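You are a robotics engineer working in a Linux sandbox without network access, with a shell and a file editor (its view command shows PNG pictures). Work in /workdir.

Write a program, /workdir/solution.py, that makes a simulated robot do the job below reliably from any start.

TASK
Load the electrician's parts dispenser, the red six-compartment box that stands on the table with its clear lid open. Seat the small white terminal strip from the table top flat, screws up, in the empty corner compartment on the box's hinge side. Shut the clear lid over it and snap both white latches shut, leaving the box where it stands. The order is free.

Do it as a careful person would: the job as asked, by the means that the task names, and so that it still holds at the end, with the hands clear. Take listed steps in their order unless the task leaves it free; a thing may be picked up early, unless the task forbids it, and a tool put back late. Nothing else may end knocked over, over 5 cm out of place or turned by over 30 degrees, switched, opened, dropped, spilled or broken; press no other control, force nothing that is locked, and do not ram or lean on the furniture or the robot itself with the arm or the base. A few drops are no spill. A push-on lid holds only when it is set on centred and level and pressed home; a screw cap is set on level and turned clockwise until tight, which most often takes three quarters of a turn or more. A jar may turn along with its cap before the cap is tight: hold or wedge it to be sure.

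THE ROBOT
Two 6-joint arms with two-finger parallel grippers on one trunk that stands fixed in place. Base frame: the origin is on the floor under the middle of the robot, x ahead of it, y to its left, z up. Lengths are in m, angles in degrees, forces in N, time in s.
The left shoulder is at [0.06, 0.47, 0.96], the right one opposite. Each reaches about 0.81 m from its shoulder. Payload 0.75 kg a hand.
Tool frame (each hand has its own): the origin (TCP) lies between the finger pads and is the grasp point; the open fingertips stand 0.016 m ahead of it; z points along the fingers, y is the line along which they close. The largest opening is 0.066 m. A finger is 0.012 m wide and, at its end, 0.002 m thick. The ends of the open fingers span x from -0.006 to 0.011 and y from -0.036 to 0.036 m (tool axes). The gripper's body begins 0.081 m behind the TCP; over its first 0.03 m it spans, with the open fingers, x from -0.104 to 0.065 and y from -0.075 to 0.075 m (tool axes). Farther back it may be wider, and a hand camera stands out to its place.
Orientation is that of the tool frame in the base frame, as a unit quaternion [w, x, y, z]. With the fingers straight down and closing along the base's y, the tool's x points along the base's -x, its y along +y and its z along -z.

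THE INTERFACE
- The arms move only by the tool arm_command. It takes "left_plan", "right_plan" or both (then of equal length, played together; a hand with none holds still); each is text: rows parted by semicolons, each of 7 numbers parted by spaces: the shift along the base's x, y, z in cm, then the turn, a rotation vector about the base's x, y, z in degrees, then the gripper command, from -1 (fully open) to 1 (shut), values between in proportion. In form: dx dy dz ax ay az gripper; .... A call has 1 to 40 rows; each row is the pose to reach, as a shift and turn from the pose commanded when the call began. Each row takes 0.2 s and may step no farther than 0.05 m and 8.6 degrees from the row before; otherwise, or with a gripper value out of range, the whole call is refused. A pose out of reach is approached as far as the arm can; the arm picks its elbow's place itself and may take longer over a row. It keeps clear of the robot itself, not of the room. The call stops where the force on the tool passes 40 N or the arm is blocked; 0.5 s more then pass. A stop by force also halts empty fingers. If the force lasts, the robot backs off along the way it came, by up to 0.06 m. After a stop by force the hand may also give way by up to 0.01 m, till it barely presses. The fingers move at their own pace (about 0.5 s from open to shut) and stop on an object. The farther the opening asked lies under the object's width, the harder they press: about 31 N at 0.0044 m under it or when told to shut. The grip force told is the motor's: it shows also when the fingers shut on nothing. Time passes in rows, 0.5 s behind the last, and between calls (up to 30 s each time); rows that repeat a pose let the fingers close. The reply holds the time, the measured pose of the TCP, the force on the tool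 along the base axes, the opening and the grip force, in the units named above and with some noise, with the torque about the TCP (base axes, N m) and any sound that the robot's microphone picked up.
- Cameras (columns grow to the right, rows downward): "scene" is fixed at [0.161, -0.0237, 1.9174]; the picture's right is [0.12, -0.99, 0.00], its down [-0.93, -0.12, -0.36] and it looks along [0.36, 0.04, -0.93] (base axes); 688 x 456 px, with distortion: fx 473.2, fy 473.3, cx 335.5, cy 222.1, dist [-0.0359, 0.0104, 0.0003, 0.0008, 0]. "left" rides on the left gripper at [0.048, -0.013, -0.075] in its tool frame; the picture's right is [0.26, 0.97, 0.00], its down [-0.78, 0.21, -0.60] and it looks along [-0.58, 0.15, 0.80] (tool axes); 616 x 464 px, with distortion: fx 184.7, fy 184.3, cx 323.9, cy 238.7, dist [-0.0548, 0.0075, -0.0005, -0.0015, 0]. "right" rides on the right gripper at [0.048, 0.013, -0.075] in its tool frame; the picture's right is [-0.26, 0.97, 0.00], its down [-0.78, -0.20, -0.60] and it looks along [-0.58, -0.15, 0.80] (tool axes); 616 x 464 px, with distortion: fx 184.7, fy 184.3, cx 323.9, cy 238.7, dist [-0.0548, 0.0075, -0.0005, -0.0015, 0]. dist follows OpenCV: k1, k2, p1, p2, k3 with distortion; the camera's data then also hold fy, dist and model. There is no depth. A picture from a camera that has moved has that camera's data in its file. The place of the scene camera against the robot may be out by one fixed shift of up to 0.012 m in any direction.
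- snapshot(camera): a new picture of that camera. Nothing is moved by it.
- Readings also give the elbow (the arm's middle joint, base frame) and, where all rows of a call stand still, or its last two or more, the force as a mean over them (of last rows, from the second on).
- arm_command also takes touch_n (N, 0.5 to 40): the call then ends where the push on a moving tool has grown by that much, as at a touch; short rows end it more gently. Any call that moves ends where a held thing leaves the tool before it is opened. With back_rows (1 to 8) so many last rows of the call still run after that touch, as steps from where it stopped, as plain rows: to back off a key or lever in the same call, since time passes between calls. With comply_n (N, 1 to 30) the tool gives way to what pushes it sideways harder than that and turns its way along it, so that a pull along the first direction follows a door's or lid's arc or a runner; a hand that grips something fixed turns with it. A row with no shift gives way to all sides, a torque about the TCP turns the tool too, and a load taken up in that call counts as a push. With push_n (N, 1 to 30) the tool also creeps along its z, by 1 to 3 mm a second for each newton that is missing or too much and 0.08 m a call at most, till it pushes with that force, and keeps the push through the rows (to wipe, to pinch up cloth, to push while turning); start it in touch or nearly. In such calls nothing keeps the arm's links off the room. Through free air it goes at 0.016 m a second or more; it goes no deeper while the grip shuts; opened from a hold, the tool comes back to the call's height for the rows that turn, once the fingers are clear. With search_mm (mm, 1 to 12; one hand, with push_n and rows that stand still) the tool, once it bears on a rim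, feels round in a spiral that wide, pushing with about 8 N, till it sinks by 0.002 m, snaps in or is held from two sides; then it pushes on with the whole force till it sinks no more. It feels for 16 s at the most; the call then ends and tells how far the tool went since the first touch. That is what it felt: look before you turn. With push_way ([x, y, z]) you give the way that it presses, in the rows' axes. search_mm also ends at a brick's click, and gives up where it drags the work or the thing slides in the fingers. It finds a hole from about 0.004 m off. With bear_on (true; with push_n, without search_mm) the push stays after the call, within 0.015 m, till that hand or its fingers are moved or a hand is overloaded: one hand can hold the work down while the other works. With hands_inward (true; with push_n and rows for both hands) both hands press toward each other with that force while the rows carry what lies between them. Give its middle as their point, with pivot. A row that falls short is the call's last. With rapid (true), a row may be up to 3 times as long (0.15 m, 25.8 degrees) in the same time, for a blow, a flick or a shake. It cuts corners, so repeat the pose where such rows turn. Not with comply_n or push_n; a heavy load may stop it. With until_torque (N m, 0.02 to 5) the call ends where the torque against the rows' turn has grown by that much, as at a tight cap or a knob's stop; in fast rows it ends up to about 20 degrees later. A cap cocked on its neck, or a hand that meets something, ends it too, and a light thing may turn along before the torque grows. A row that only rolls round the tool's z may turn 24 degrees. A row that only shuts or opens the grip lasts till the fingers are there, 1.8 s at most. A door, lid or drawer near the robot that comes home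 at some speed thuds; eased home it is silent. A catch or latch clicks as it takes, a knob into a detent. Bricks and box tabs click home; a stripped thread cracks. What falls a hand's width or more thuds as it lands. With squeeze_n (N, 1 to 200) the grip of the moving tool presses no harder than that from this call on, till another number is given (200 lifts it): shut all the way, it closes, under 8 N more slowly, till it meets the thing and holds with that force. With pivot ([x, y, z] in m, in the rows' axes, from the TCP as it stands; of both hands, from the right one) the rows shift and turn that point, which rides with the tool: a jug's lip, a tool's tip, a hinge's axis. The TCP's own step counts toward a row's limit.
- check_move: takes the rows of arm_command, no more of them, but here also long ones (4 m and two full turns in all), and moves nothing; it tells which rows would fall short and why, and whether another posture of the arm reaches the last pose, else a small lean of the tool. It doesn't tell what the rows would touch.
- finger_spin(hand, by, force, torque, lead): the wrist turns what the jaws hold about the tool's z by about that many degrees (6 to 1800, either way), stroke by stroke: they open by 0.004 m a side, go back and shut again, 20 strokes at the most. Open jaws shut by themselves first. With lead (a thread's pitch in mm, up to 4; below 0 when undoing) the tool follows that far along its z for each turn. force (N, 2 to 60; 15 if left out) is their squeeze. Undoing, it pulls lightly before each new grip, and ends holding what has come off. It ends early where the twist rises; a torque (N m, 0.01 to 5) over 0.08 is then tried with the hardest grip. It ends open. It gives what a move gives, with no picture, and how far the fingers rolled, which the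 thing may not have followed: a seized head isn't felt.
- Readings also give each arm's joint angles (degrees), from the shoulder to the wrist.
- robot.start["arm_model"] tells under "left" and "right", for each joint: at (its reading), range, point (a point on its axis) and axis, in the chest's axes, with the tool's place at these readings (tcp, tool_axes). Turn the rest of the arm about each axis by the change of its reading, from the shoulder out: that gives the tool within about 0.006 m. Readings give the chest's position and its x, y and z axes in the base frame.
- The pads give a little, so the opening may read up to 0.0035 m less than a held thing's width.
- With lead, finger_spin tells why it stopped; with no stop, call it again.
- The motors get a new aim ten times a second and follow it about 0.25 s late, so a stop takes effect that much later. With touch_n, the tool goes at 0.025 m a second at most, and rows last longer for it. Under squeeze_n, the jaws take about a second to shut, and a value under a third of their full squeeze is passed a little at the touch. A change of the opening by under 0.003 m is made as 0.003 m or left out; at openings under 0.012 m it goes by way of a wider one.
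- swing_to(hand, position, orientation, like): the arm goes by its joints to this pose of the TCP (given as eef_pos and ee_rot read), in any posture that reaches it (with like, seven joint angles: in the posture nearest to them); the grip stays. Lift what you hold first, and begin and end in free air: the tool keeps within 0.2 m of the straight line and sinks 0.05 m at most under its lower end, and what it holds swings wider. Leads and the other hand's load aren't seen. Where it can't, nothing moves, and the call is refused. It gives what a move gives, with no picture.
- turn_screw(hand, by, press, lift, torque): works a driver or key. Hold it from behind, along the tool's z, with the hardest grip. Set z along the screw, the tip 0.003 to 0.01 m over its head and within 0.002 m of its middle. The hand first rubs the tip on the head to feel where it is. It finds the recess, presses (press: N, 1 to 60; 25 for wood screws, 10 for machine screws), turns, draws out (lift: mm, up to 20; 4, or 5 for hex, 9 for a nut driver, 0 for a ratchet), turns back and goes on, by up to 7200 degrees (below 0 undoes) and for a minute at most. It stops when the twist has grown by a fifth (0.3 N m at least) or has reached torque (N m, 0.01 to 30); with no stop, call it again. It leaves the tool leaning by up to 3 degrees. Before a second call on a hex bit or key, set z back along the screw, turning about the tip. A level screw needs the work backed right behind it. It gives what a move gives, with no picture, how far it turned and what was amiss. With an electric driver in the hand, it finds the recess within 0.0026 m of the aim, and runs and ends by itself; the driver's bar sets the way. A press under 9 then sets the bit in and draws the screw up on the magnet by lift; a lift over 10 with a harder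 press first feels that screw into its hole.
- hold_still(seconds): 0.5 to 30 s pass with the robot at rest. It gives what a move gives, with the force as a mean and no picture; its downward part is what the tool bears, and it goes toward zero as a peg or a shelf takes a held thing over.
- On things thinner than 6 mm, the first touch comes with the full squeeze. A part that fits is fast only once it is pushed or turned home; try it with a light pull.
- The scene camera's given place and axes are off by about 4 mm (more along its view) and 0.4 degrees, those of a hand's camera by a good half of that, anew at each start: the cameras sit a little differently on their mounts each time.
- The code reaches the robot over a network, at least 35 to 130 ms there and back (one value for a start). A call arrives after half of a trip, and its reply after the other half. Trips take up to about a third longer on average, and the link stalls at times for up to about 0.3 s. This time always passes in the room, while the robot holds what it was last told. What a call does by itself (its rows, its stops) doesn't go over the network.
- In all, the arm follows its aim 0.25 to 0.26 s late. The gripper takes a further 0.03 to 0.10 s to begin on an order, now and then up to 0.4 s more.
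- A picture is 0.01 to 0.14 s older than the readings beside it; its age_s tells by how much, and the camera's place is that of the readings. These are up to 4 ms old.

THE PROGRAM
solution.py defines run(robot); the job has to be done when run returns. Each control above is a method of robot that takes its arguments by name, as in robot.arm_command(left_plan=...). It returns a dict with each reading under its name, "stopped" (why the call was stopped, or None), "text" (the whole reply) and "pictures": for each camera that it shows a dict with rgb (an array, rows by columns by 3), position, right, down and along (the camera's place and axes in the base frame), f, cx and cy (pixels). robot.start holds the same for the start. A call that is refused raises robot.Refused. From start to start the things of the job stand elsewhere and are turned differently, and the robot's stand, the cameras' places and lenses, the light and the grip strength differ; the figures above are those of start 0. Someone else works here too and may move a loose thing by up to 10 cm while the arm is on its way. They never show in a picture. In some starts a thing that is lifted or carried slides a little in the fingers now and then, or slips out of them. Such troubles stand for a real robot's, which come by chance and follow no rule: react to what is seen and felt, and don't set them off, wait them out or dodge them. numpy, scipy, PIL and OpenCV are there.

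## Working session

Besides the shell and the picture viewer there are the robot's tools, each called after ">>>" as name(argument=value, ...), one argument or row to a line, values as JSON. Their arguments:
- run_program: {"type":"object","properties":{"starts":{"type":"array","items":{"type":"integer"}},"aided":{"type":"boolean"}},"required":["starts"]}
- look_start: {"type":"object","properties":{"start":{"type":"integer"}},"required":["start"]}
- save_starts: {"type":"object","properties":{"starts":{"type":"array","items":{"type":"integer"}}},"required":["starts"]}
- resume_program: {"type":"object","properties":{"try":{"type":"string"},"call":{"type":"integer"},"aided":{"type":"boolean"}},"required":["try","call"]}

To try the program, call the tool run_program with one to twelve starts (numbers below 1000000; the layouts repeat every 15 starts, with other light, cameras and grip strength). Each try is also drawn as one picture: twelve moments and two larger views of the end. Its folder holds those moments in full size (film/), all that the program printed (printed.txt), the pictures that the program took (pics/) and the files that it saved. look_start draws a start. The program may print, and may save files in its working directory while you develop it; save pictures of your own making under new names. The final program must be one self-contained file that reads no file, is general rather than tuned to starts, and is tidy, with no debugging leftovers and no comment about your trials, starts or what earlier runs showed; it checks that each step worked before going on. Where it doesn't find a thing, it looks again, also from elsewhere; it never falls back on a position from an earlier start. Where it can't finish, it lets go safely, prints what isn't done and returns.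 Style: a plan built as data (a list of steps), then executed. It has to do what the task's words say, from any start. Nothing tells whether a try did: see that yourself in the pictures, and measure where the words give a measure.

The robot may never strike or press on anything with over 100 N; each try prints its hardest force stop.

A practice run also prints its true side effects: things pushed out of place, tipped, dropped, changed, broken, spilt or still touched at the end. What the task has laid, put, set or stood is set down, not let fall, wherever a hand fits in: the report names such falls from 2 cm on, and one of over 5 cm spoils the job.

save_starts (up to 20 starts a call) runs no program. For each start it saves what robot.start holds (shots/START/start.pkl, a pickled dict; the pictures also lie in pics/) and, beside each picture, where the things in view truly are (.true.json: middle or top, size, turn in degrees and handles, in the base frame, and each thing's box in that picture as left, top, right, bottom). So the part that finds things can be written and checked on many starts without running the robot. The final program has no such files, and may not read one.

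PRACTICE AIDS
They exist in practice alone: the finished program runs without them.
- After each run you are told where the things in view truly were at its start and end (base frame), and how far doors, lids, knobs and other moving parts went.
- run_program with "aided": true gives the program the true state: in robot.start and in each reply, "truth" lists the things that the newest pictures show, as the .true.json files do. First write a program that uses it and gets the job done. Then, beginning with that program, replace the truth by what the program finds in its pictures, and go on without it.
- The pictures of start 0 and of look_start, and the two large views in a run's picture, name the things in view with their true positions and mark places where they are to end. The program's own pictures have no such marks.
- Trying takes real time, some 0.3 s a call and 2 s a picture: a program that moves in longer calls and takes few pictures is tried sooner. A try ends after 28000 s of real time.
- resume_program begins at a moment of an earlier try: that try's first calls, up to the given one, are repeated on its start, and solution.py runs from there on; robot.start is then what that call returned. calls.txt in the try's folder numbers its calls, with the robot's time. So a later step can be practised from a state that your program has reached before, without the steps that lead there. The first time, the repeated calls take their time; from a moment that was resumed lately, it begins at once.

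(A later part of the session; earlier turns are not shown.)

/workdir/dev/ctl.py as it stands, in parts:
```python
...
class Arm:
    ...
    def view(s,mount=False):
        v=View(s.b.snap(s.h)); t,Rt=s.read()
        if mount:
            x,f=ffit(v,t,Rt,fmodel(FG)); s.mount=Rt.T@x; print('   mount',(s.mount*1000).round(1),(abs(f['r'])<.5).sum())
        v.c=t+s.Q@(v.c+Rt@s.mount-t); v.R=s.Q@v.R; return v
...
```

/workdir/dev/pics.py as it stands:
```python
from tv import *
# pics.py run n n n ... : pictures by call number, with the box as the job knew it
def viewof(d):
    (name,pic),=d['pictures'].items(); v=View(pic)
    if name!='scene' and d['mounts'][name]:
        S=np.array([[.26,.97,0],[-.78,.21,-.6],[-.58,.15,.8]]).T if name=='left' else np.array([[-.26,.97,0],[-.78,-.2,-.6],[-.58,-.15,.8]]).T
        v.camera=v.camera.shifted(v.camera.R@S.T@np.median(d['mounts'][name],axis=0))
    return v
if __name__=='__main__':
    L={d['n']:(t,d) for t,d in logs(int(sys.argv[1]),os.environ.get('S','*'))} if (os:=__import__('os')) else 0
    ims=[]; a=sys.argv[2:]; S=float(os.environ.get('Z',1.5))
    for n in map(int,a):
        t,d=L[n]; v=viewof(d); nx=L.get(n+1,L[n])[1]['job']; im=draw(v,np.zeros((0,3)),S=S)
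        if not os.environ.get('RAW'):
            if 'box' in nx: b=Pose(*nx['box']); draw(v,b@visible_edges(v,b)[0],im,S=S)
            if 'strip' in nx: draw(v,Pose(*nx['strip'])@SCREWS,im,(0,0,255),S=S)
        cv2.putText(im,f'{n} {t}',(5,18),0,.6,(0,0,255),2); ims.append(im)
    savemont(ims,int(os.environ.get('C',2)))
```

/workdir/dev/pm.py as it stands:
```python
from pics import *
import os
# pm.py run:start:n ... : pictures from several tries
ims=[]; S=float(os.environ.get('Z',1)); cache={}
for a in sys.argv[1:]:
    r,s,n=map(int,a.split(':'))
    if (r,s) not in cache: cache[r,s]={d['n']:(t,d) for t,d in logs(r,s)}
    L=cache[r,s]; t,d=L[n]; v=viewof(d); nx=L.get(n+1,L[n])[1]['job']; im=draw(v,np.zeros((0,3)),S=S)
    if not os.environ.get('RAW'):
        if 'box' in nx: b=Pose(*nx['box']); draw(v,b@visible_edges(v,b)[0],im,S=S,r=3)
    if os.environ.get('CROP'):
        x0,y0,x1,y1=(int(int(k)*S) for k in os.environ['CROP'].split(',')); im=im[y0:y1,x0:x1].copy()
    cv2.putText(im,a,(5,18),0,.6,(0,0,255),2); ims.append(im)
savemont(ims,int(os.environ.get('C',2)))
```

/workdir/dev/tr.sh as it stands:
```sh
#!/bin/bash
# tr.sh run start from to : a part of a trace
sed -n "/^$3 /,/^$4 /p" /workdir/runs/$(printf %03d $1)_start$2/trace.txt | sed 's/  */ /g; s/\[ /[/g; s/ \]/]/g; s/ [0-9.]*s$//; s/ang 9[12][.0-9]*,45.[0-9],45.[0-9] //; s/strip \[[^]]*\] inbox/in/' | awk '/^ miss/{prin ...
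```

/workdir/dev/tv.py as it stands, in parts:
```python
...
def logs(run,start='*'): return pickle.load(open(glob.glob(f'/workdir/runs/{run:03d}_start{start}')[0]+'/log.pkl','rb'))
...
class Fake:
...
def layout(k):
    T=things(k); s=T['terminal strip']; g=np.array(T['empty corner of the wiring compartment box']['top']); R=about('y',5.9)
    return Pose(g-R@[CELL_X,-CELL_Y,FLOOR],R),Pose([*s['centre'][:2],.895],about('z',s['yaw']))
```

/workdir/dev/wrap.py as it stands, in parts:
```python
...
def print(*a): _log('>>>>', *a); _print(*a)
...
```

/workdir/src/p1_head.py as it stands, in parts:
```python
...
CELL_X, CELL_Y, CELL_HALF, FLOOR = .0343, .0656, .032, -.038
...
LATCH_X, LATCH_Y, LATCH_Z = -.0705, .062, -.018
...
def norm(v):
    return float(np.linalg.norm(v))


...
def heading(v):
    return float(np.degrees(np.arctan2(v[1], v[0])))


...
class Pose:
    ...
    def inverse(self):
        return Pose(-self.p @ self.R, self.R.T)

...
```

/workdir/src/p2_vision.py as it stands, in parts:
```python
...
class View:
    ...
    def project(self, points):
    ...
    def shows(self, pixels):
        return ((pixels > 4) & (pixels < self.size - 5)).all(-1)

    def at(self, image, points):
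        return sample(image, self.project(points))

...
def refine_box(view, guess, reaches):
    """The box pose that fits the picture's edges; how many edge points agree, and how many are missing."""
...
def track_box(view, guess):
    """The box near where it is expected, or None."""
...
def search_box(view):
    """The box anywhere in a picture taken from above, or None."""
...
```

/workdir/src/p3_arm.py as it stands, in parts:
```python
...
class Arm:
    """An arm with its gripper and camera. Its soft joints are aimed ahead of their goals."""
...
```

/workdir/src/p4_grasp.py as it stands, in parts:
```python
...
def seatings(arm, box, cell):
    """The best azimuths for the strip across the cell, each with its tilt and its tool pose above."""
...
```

```bash
cd /workdir/dev; cat > t22.py <<'E'
from tv import *
for r,s in ((19,1),(20,5),(20,4),(21,2),(21,6),(21,7),(21,8)):
    best={}
    for t,d in logs(r,s):
        if 'left_contact_force' in d and 'left_plan' in d['kw']:
            f=norm(d['left_contact_force']); k=t.split('>')[0]
            if f>best.get(k,(0,))[0]: best[k]=(round(f),d['n'],round(d['left_joint angles'][3]))
    print(r,s,{k:v for k,v in best.items() if v[0]>24})
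arm=Arm(Fake(0),'left')
for k in range(15):
    box,strip=layout(k); cell=np.array([CELL_X,-CELL_Y-.0015,0])
    print(k,box.p.round(3),round(norm((box@cell-arm.shoulder)[:2]),3),round(heading(box@cell-arm.shoulder)),((box.inverse()@strip.p)*1e3).round()[:2],round(heading(strip.R[:,0])),[(a,round(t,1)) for a,t,_ in seatings(arm,box,cell)])
E
python3 t22.py; grep -h -i "hardest" ../runs/02*/printed.txt | head
```

```text
19 1 {'pick_strip': (27, 49, 50), 'carry_strip': (31, 58, 32), 'seat_strip': (38, 72, 34), 'shut_lid': (26, 93, 62), 'snap_latch': (25, 125, 66)}
20 5 {'pick_strip': (31, 57, 40), 'carry_strip': (33, 64, 37), 'seat_strip': (39, 69, 34), 'snap_latch': (30, 152, 94)}
20 4 {'pick_strip': (28, 56, 49), 'carry_strip': (28, 59, 52), 'seat_strip': (34, 68, 47)}
21 2 {'survey_corner': (27, 14, 61), 'pick_strip': (34, 58, 41), 'carry_strip': (32, 61, 46), 'seat_strip': (38, 79, 26), 'snap_latch': (31, 128, 58)}
21 6 {'pick_strip': (27, 82, 47), 'carry_strip': (29, 95, 41), 'seat_strip': (37, 104, 35), 'shut_lid': (25, 129, 52), 'snap_latch': (31, 168, 75)}
21 7 {'stage_strip': (26, 35, 63), 'pick_strip': (34, 55, 36), 'carry_strip': (34, 58, 41), 'seat_strip': (40, 143, 36), 'withdraw': (34, 89, 35), 'put_back': (34, 90, 33), 'shut_lid': (29, 165, 59), 'snap_latch': (35, 194, 67)}
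21 8 {'pick_strip': (27, 91, 30)}
0 [0.586 0.125 0.929] 0.695 -36 [-149. -255.] -64 [(-42, 39.3), (-44, 39.2)]
1 [0.586 0.175 0.929] 0.667 -33 [-131. -226.] -106 [(-40, 34.2), (-42, 36.5)]
2 [0.536 0.075 0.929] 0.688 -42 [ -75. -262.] -127 [(-36, 36.7), (-34, 37.0), (-32, 37.2)]
3 [0.536 0.075 0.929] 0.688 -42 [  23. -146.] 39 [(-36, 36.7), (-34, 37.0), (-32, 37.2)]
4 [0.536 0.125 0.929] 0.656 -39 [   6. -239.] 38 [(-32, 31.0), (-30, 31.0)]
5 [0.536 0.125 0.929] 0.656 -39 [ -45. -258.] -154 [(-32, 31.0), (-30, 31.0)]
6 [0.536 0.125 0.929] 0.656 -39 [-160. -158.] 119 [(-32, 31.0), (-30, 31.0)]
7 [0.586 0.175 0.929] 0.667 -33 [-139.  -92.] 139 [(-40, 34.2), (-42, 36.5)]
8 [0.536 0.125 0.929] 0.656 -39 [  22. -158.] 1 [(-32, 31.0), (-30, 31.0)]
9 [0.536 0.075 0.929] 0.688 -42 [ -40. -227.] -125 [(-36, 36.7), (-34, 37.0), (-32, 37.2)]
10 [0.536 0.075 0.929] 0.688 -42 [  69. -156.] -162 [(-36, 36.7), (-34, 37.0), (-32, 37.2)]
11 [0.536 0.125 0.929] 0.656 -39 [ -34. -216.] 152 [(-32, 31.0), (-30, 31.0)]
12 [0.586 0.175 0.929] 0.667 -33 [-156. -161.] 173 [(-40, 34.2), (-42, 36.5)]
13 [0.536 0.125 0.929] 0.656 -39 [  37. -174.] 56 [(-32, 31.0), (-30, 31.0)]
14 [0.536 0.225 0.929] 0.598 -32 [  24. -162.] -113 [(-36, 31.0), (-38, 32.2)]
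```

```bash
cd /workdir/dev; cat > t23.py <<'E'
from pics import *
for r,s in ((19,1),(20,5),(21,2),(21,6),(21,7)):
    print(r,s,[(d['n'],t.split('>')[0][:5],list(d['pictures'])[0][0]) for t,d in logs(r,s) if d.get('pictures') and ('latch' in t or 'lid' in t or 'scene' in d['pictures'])])
E
python3 t23.py; W=200 ./tr.sh 21 6 140 148 | sed 's/np.int64//'
```

```text
19 1 [(3, 'find_', 's'), (11, 'find_', 's'), (87, 'shut_', 'l'), (89, 'shut_', 'l'), (91, 'shut_', 'l'), (94, 'shut_', 'l'), (96, 'shut_', 'l'), (98, 'shut_', 'l'), (100, 'shut_', 'l'), (102, 'shut_', 'l'), (104, 'shut_', 'l'), (110, 'snap_', 'l'), (112, 'snap_', 'l'), (114, 'snap_', 'l'), (117, 'snap_', 'l'), (126, 'snap_', 'l'), (130, 'snap_', 'l'), (136, 'snap_', 'l'), (138, 'snap_', 'l'), (140, 'snap_', 'l'), (143, 'snap_', 'l'), (153, 'snap_', 'l'), (157, 'snap_', 'l'), (166, 'snap_', 'l'), (168, 'snap_', 'l'), (170, 'snap_', 'l'), (173, 'snap_', 'l'), (182, 'snap_', 'l'), (186, 'snap_', 'l'), (190, 'overv', 's')]
20 5 [(7, 'find_', 's'), (15, 'find_', 's'), (94, 'shut_', 'l'), (96, 'shut_', 'l'), (98, 'shut_', 'l'), (101, 'shut_', 'l'), (103, 'shut_', 'l'), (105, 'shut_', 'l'), (114, 'snap_', 'l'), (116, 'snap_', 'l'), (118, 'snap_', 'l'), (132, 'snap_', 'l'), (138, 'snap_', 'l'), (140, 'snap_', 'l'), (142, 'snap_', 'l'), (156, 'snap_', 'l'), (160, 'overv', 's')]
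21 2 [(7, 'find_', 's'), (18, 'find_', 's'), (94, 'shut_', 'l'), (96, 'shut_', 'l'), (98, 'shut_', 'l'), (101, 'shut_', 'l'), (103, 'shut_', 'l'), (105, 'shut_', 'l'), (114, 'snap_', 'l'), (116, 'snap_', 'l'), (118, 'snap_', 'l'), (139, 'snap_', 'l'), (141, 'snap_', 'l'), (143, 'snap_', 'l')]
21 6 [(7, 'find_', 's'), (18, 'find_', 's'), (37, 'find_', 's'), (48, 'find_', 's'), (133, 'shut_', 'l'), (135, 'shut_', 'l'), (137, 'shut_', 'l'), (140, 'shut_', 'l'), (142, 'shut_', 'l'), (144, 'shut_', 'l'), (153, 'snap_', 'l'), (155, 'snap_', 'l'), (157, 'snap_', 'l'), (172, 'snap_', 'l'), (178, 'snap_', 'l'), (180, 'snap_', 'l'), (182, 'snap_', 'l'), (197, 'snap_', 'l'), (201, 'overv', 's')]
21 7 [(7, 'find_', 's'), (18, 'find_', 's'), (99, 'find_', 's'), (110, 'find_', 's'), (159, 'shut_', 'l'), (161, 'shut_', 'l'), (163, 'shut_', 'l'), (166, 'shut_', 'l'), (168, 'shut_', 'l'), (170, 'shut_', 'l'), (179, 'snap_', 'l'), (181, 'snap_', 'l'), (183, 'snap_', 'l'), (198, 'snap_', 'l'), (204, 'snap_', 'l'), (206, 'snap_', 'l'), (208, 'snap_', 'l'), (223, 'snap_', 'l'), (227, 'overv', 's')]
```

```bash
cd /workdir/dev; W=220 ./tr.sh 21 6 136 149 | sed 's/np.int64//' | head -24; Z=.8 C=3 python3 pm.py 21:6:153 21:6:172 21:6:197 21:2:139 21:2:141 21:2:143
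```

```text
136 shut_lid>follow l 207.2 [0.6061 0.2531 1.0524] w 0.0437 0.1 Fz -0.5  miss [-1. -0. -1.3 0.5 -0. -0.1] q [6. 27. 76. 68. 60. 90.]
 track_box (([-1.4,-0.5,1.2,-0.,0.2,-0.2]),([194,50]),([0.5,6.6,2.4]))
138 shut_lid>follow l 209.4 [0.6187 0.2229 1.0392] w 0.0437 0.0 Fz -1.2  miss [0.3 -0.1 -0.7 0.1 -0.1 -0.3] q [9. 31. 71. 68. 57. 91.]
139 shut_lid>follow l 210.8 [0.5943 0.2228 1.0442] w 0.024 0.0 Fz -0.9 | box [0.532 0.123 0.928] [2.3 1.6 -0.9] ang 87.3,45.6,45.3 in [35. -71. -30.] y-35.0 t3 miss [-0.5 0.7 3.2 -0. -0.1 0.1] q [10. 26. 79. 70. 55. 77.]
 track_box (([-5.6,-0.7,-1.2,2.7,-4.3,0.1]),([190,50]),([3.1,2.2,2.6]))
141 shut_lid>follow l 213.8 [0.5455 0.2166 1.0417] w 0.024 0.1 Fz -1.6 | box [0.529 0.119 0.928] [3.7 0.2 -0.5] ang 66.2,45.6,45.3 in [36. -72. -30.] y-34.0 t4 miss [-0.2 1.5 3. -0. -0.4 -0.] q [12. 16. 95. 73. 49. 45.]
 track_box (([-3.2,0.2,-1.1,1.5,-0.9,0.2]),([202,58]),([4.6,1.3,2.9]))
143 shut_lid>follow l 216.7 [0.5091 0.2125 1.0202] w 0.0238 0.0 Fz -2.5 | box [0.526 0.114 0.927] [3.2 0.5 1.9] ang 49.6,45.6,45.4 in [35. -71. -30.] y-32.0 t3 miss [0.3 -0. 3.6 -0.4 -0.4 0.1] q [14. 11. 106. 79. 45. 19.
 track_box (([-4.7,-1.9,-3.7,-0.3,0.2,2.3]),([242,45]),([4.3,1.6,5.2]))
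145 shut_lid>follow l 220.0 [0.4735 0.2114 0.9614] w 0.024 0.0 Fz 5.7 | box [0.526 0.114 0.927] [3.2 0.5 1.9] ang 10.6,45.6,45.4 in [35. -71. -30.] y-32.0 t3 miss [0.8 0.1 0.6 -0.1 -0.2 0.2] q [17. 11. 119. 96. 40. -27.]
146 shut_lid>follow l 223.7 [0.4681 0.2469 0.956] w 0.0238 0.0 Fz -7.1 thud | box [0.526 0.114 0.927] [3.2 0.4 1.9] ang -0.0,45.6,45.4 in [35. -72. -30.] y-32.0 t3 miss [0.4 0.4 2.2 0.1 -0.4 0.4] q [11. 9. 123. 94. 44. -
147 shut_lid>follow l 225.5 [0.438 0.2676 1.0391] w 0.0238 0.0 Fz -9.5  miss [-0.1 0.7 3.1 0.2 -0.7 0.1] q [9. -6. 123. 78. 47. -15.]
148 snap_latch>grip l 227.1 [0.4381 0.2677 1.0404] w 0.0659 0.1 Fz -5.8 
149 snap_latch>travel>swing l 229.5 [0.3217 0.4286 1.164] w 0.0659 0.0 Fz -6.7 
```

View /tmp/m.png

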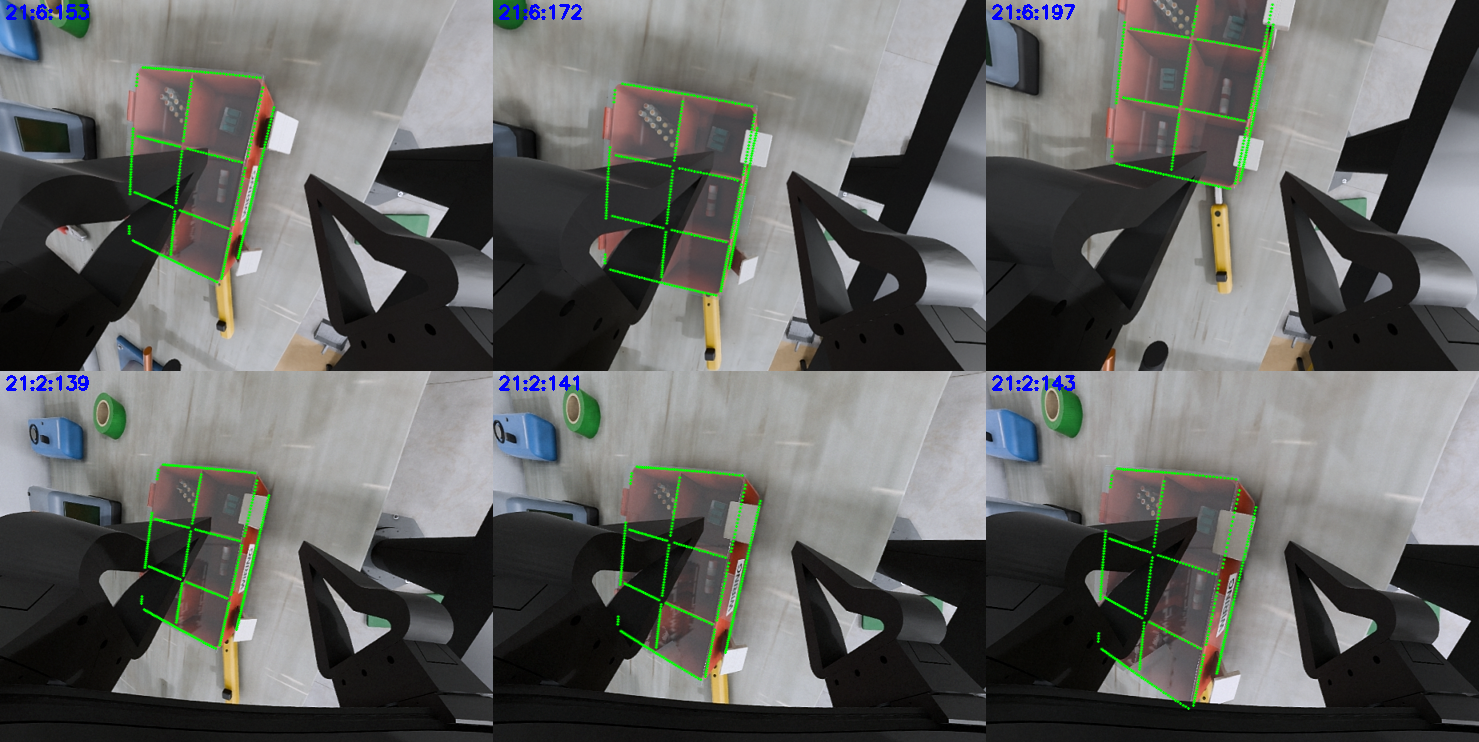

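```bash
cd /workdir/dev; cat > t24.py <<'E'
from pics import *
def haze(view,box):
    points=box@np.array(list(itertools.product(np.linspace(-.06,.06,25),np.linspace(-.09,.09,37),[0])))
    points=points[view.shows(view.project(points))]
    return np.percentile(view.at(view.green/(view.red+10),points),10)
def plate(view,box,side):
    redness=(view.red-view.green)/(view.red+view.green+10)
    def line(y): return view.at(redness,box@[[x,side*y,.009] for x in np.linspace(-.073,-.064,10)]).max()
    return np.median([line(LATCH_Y+d) for d in (-.006,0,.006)]), np.median([line(LATCH_Y+d) for d in (-.022,-.019,.019,.022)])
for r,s in ((19,1),(20,5),(21,2),(21,6),(21,7)):
    L=logs(r,s); T={}
    for i,(t,d) in enumerate(L):
        for x in d.get('truth') or []: T[x['name']]=x
        if not d.get('pictures') or not ('latch' in t or 'scene' in d['pictures'] or 'survey' in t): continue
        v=viewof(d); ang=[round(T['wiring compartment box '+n]['now']) for n in ('lid','right latch','left latch')]
        if 'scene' in d['pictures']: b=search_box(v)
        else: b=track_box(v,Pose(*d['job']['box']))
        if b is None: print(r,s,d['n'],'none',ang); continue
        print(r,s,d['n'],list(d['pictures'])[0][0],ang,'haze %.2f'%haze(v,b),' R %.2f %.2f'%plate(v,b,-1),' L %.2f %.2f'%plate(v,b,1), refine_box(v,b,(2,))[1:] if 'scene' in d['pictures'] else '')
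E
python3 t24.py | sed 's/np.int64//g' | awk '{printf "%s |", $0} NR%2==0{print ""}'
```

```text
19 1 3 s [92, 45, 46] haze 0.04  R 0.75 0.70  L 0.74 0.75 ((369), (48)) |19 1 7 l [92, 45, 46] haze 0.03  R 0.56 0.59  L 0.57 0.60  |
19 1 11 s [92, 45, 46] haze 0.03  R 0.75 0.74  L 0.74 0.74 ((365), (52)) |19 1 110 l [0, 45, 46] haze 0.64  R 0.31 0.26  L 0.27 0.28  |
19 1 112 l [0, 45, 46] haze 0.61  R 0.38 0.41  L 0.37 0.30  |19 1 114 l [0, 45, 46] haze 0.59  R 0.41 0.39  L 0.35 0.27  |
19 1 117 l [0, 45, 46] haze 0.59  R 0.38 0.41  L 0.36 0.26  |19 1 126 l [0, 0, 46] haze 0.62  R 0.02 0.16  L 0.15 0.21  |
19 1 130 l [0, 0, 46] haze 0.64  R 0.00 0.32  L 0.31 0.31  |19 1 136 l [0, 0, 46] haze 0.64  R -0.00 0.25  L 0.40 0.38  |
19 1 138 l [0, 0, 46] haze 0.64  R 0.55 0.43  L 0.32 0.39  |19 1 140 l [0, 0, 46] haze 0.65  R 0.46 0.30  L 0.39 0.42  |
19 1 143 l [0, 0, 46] haze 0.65  R 0.48 0.45  L 0.39 0.39  |19 1 153 l [0, 0, 6] haze 0.65  R 0.21 0.12  L 0.04 0.28  |
19 1 157 l [0, 0, 8] haze 0.63  R 0.01 0.15  L 0.05 0.30  |19 1 166 l [0, 0, 8] haze 0.63  R 0.00 0.24  L 0.05 0.37  |
19 1 168 l [0, 0, 8] haze 0.65  R 0.63 0.41  L 0.06 0.39  |19 1 170 l [0, 0, 8] haze 0.65  R 0.53 0.38  L 0.05 0.42  |
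19 1 173 l [0, 0, 8] haze 0.66  R 0.48 0.41  L 0.05 0.39  |19 1 182 l [0, 0, 0] haze 0.65  R 0.08 0.08  L 0.02 0.15  |
19 1 186 l [0, 0, 0] haze 0.63  R 0.01 0.15  L 0.01 0.32  |19 1 190 s [0, 0, 0] haze 0.25  R 0.51 0.27  L 0.54 0.19 ((213), (110)) |
20 5 7 s [92, 45, 46] haze 0.06  R 0.67 0.64  L 0.70 0.76 ((364), (53)) |20 5 11 l [92, 45, 46] haze 0.09  R 0.52 0.32  L 0.58 0.62  |
20 5 15 s [92, 45, 46] haze 0.06  R 0.67 0.62  L 0.70 0.77 ((378), (39)) |20 5 114 l [0, 45, 46] haze 0.67  R 0.33 0.33  L 0.34 0.27  |
20 5 116 l [0, 45, 46] haze 0.64  R 0.32 0.37  L 0.31 0.27  |20 5 118 l [0, 45, 46] haze 0.64  R 0.37 0.38  L 0.28 0.19  |
20 5 132 l [0, 0, 46] haze 0.67  R 0.01 0.17  L 0.16 0.22  |20 5 138 l [0, 0, 46] haze 0.66  R 0.00 0.16  L 0.25 0.27  |
20 5 140 l [0, 0, 46] haze 0.67  R 0.01 0.09  L 0.31 0.32  |20 5 142 l [0, 0, 46] haze 0.67  R 0.25 0.17  L 0.33 0.35  |
20 5 156 l [0, 0, 0] haze 0.65  R 0.01 0.07  L 0.01 0.15  |20 5 160 s [0, 0, 0] haze 0.66  R 0.00 0.32  L 0.00 0.31 ((229), (188)) |
21 2 7 s [92, 45, 46] haze 0.06  R 0.65 0.67  L 0.71 0.68 ((370), (47)) |21 2 11 l [92, 45, 46] haze 0.05  R 0.51 0.28  L 0.61 0.59  |
21 2 13 l [92, 45, 46] haze 0.06  R 0.29 0.07  L 0.50 0.25  |21 2 18 s [92, 45, 46] haze 0.06  R 0.65 0.66  L 0.71 0.68 ((368), (49)) |
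21 2 114 l [0, 45, 46] haze 0.65  R 0.43 0.42  L 0.34 0.32  |21 2 116 l [0, 45, 46] haze 0.61  R 0.43 0.41  L 0.30 0.26  |
21 2 118 l [0, 45, 46] haze 0.56  R 0.40 0.44  L 0.30 0.18  |21 2 139 l [0, 0, 46] haze 0.63  R 0.01 0.37  L 0.30 0.29  |
21 2 141 l [0, 0, 46] haze 0.59  R 0.01 0.41  L 0.29 0.26  |21 2 143 none [0, 0, 46] |
21 6 7 s [92, 45, 46] haze 0.08  R 0.72 0.71  L 0.73 0.73 ((363), (54)) |21 6 11 l [92, 45, 46] haze 0.05  R 0.50 0.33  L 0.57 0.58  |
21 6 13 l [92, 45, 46] haze 0.07  R 0.06 0.07  L 0.30 0.30  |21 6 18 s [92, 45, 46] haze 0.07  R 0.73 0.71  L 0.73 0.74 ((364), (53)) |
21 6 37 s [92, 45, 46] haze 0.07  R 0.70 0.71  L 0.73 0.73 ((363), (54)) |21 6 41 l [92, 45, 46] haze 0.08  R 0.11 0.02  L 0.57 0.60  |
21 6 43 l [92, 45, 46] haze 0.06  R 0.05 0.08  L 0.28 0.30  |21 6 48 s [92, 45, 46] haze 0.08  R 0.69 0.72  L 0.73 0.74 ((364), (53)) |
21 6 153 l [0, 45, 46] haze 0.66  R 0.36 0.33  L 0.37 0.31  |21 6 155 l [0, 45, 46] haze 0.66  R 0.35 0.36  L 0.31 0.28  |
21 6 157 l [0, 45, 46] haze 0.66  R 0.30 0.35  L 0.29 0.22  |21 6 172 l [0, 0, 46] haze 0.68  R 0.00 0.24  L 0.20 0.23  |
21 6 178 l [0, 0, 46] haze 0.66  R 0.04 0.20  L 0.27 0.25  |21 6 180 l [0, 0, 46] haze 0.67  R 0.47 0.41  L 0.31 0.36  |
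21 6 182 l [0, 0, 46] haze 0.68  R 0.42 0.36  L 0.34 0.33  |21 6 197 l [0, 0, 0] haze 0.65  R 0.00 0.13  L 0.01 0.25  |
21 6 201 s [0, 0, 0] haze 0.71  R 0.01 0.10  L 0.00 0.09 ((138), (216)) |21 7 7 s [92, 45, 46] haze 0.04  R 0.66 0.73  L 0.76 0.74 ((367), (50)) |
21 7 11 l [92, 45, 46] haze 0.02  R 0.62 0.68  L 0.64 0.73  |21 7 13 l [92, 45, 46] haze 0.07  R 0.06 0.40  L 0.52 0.33  |
21 7 18 s [92, 45, 46] haze 0.03  R 0.67 0.68  L 0.75 0.74 ((367), (50)) |21 7 99 s [92, 45, 46] haze 0.03  R 0.69 0.67  L 0.76 0.75 ((361), (56)) |
21 7 103 l [92, 45, 46] haze 0.05  R 0.56 0.35  L 0.60 0.42  |21 7 105 l [92, 45, 46] haze 0.06  R 0.06 0.54  L 0.55 0.33  |
21 7 110 s [92, 45, 46] haze 0.03  R 0.75 0.67  L 0.71 0.74 ((365), (52)) |21 7 179 l [0, 45, 46] haze 0.60  R 0.34 0.31  L 0.33 0.31  |
21 7 181 l [0, 45, 46] haze 0.58  R 0.36 0.40  L 0.32 0.29  |21 7 183 l [0, 45, 46] haze 0.51  R 0.40 0.41  L 0.35 0.25  |
21 7 198 l [0, 0, 46] haze 0.61  R 0.01 0.27  L 0.23 0.27  |21 7 204 l [0, 0, 46] haze 0.63  R 0.00 0.24  L 0.39 0.36  |
21 7 206 l [0, 0, 46] haze 0.63  R 0.61 0.52  L 0.36 0.42  |21 7 208 l [0, 0, 46] haze 0.64  R 0.45 0.45  L 0.38 0.38  |
21 7 223 l [0, 0, 0] haze 0.61  R 0.01 0.10  L 0.01 0.22  |21 7 227 s [0, 0, 0] haze 0.17  R 0.52 0.66  L 0.74 0.74 ((197), (114)) |
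```

```bash
cd /workdir/dev; cat > t25.py <<'E'
from tv import *
for r,s in ((20,5),(21,2),(21,6),(21,7)):
    out=''
    for t,d in logs(r,s):
        if 'snap_latch' in t and 'left_plan' in d['kw'] and d['left_gripper_force']>3: out+=f"  {d['n']}: w{d['left_gripper_width']*1e3:.1f} g{d['left_gripper_force']:.0f} F{[round(x) for x in d['left_contact_force']]}{d.get('heard') or ''}"
    print(r,s,out)
E
python3 t25.py; W=200 ./tr.sh 21 7 184 197 | cut -c1-200 | sed 's/snap_latch>follow l//; s/in \[.*t[0-9]*//'
```

```text
20 5   126: w45.2 g5 F[-14, 8, 18]  127: w44.5 g12 F[-11, 5, 24]  128: w41.1 g9 F[-9, 4, 28]click  129: w40.6 g8 F[-17, 12, 2]  150: w44.2 g3 F[-12, 2, 19]  151: w43.4 g8 F[-11, 1, 24]  152: w40.0 g7 F[-7, -1, 29]click  153: w39.0 g4 F[-12, 5, 3]
21 2   126: w44.4 g4 F[-14, 10, 18]  127: w43.5 g12 F[-17, 14, 21]  128: w43.0 g18 F[-10, 7, 28]
21 6   164: w47.0 g4 F[-8, 6, 12]  165: w44.3 g4 F[-9, 7, 17]  166: w42.1 g6 F[-9, 7, 20]  167: w41.0 g12 F[-8, 7, 25]  168: w36.7 g8 F[-3, 3, 31]click  169: w35.1 g3 F[-14, 11, 1]  185: w58.9 g3 F[-11, 5, 10]  190: w44.3 g4 F[-6, 1, 14]  191: w42.7 g7 F[-7, 3, 18]  192: w41.3 g13 F[-4, 0, 22]  193: w36.7 g8 F[14, -9, 21]click
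21 7   191: w43.9 g4 F[-15, 10, 18]  192: w42.8 g10 F[-15, 9, 24]  193: w42.2 g17 F[-10, 7, 28]  194: w38.4 g13 F[-10, 5, 33]click  195: w36.0 g5 F[-20, 11, 2]  217: w42.5 g7 F[-18, 4, 22]  218: w41.5 g16 F[-8, 3, 32]  219: w37.4 g9 F[-14, 3, 29]click  220: w35.4 g3 F[-16, 7, 0]

184  250.2 [0.5019 0.1147 0.9236] w 0.066 0.1 Fz 3.1 | box [0.584 0.17 0.927] [3.2 0. 0.] ang -0.0,45.6,45.4  miss [1.7 -0.8 4.9 -0. -0.4 0.1] q [37. 26.
185  251.2 [0.5022 0.1146 0.9229] w 0.066 0.1 Fz 15.2 | box [0.584 0.169 0.927] [3.3 0. 0.] ang -0.0,45.6,45.4  miss [2. -0.9 4.2 -0.6 -0.8 -0.3] q [37. 
186  252.2 [0.5036 0.1147 0.9251] w 0.0581 0.8 Fz 8.8 | box [0.582 0.169 0.927] [3.2 -0. -0.5] ang -0.0,45.6,45.4  miss [-0.3 -0.6 4.8 -0.1 -0.3 -0.3] q 
187  253.2 [0.5054 0.114 0.928] w 0.0558 1.5 Fz 8.2 | box [0.583 0.169 0.927] [3.2 0. 0.] ang -0.0,45.6,37.0  miss [-0.1 -1. 4.9 -0.5 -0.3 -0.3] q [36. 2
188  254.2 [0.5071 0.1136 0.9309] w 0.052 0.9 Fz 9.0 | box [0.582 0.169 0.927] [3.2 -0. -0.] ang -0.0,45.6,27.0  miss [-0.2 -1.1 5.2 -0.7 -0.2 0.3] q [35
189  255.2 [0.5089 0.1138 0.9328] w 0.0493 1.0 Fz 11.9 | box [0.582 0.169 0.927] [3.2 -0. -0.] ang -0.0,45.6,20.1  miss [-0.3 -0.7 5.3 -0.6 -0.2 0.2] q [
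190  256.1 [0.5099 0.1143 0.9339] w 0.0466 0.9 Fz 15.7 | box [0.582 0.169 0.927] [3.2 -0. -0.] ang -0.0,45.6,14.2  miss [-1.1 0. 5.1 -0.6 -0.4 -0.4] q [3
191  257.1 [0.5113 0.1143 0.9355] w 0.0439 3.8 Fz 18.4 | box [0.582 0.168 0.927] [3.2 0.4 -0.4] ang -0.0,45.6,7.5  miss [-1. 0.1 5.7 -0.2 -0.6 -0.3] q [3
192  258.6 [0.5122 0.1146 0.9358] w 0.0428 9.7 Fz 23.5 | box [0.582 0.169 0.927] [2.8 0.2 -0.5] ang -0.0,45.7,5.9  miss [-0.8 0.5 5.5 -0.5 -0.5 -0.4] q [
193  259.6 [0.5122 0.1148 0.9359] w 0.0422 16.7 Fz 28.3 | box [0.582 0.169 0.927] [2.8 0.2 -0.5] ang -0.0,45.7,5.3  miss [-1.3 0.7 5.5 -0.2 -0.5 -0.3] q 
194  261.1 [0.5124 0.1149 0.9363] w 0.0384 13.0 Fz 33.1 click | box [0.582 0.169 0.927] [2.8 0.2 -0.5] ang -0.0,45.7,-0.0  miss [-1.1 0.8 5.9 0.1 -0.4 -0
195  262.2 [0.5143 0.1127 0.9367] w 0.036 5.2 Fz 1.9 | box [0.586 0.167 0.927] [3.3 0. 0.] ang -0.0,45.7,-0.0  miss [1.9 -2.2 0.4 -0.3 -0. 0.3] q [34. 34
196  263.6 [0.5136 0.1161 0.9405] w 0.05 0.0 Fz -4.8 | box [0.589 0.168 0.927] [3.2 0. 0.9] ang -0.0,45.7,0.0  miss [0.1 1.2 -1.7 0.2 0.1 0.3] q [33. 34.
197  265.2 [0.5095 0.1314 0.9786] w 0.05 0.0 Fz -7.4 
```

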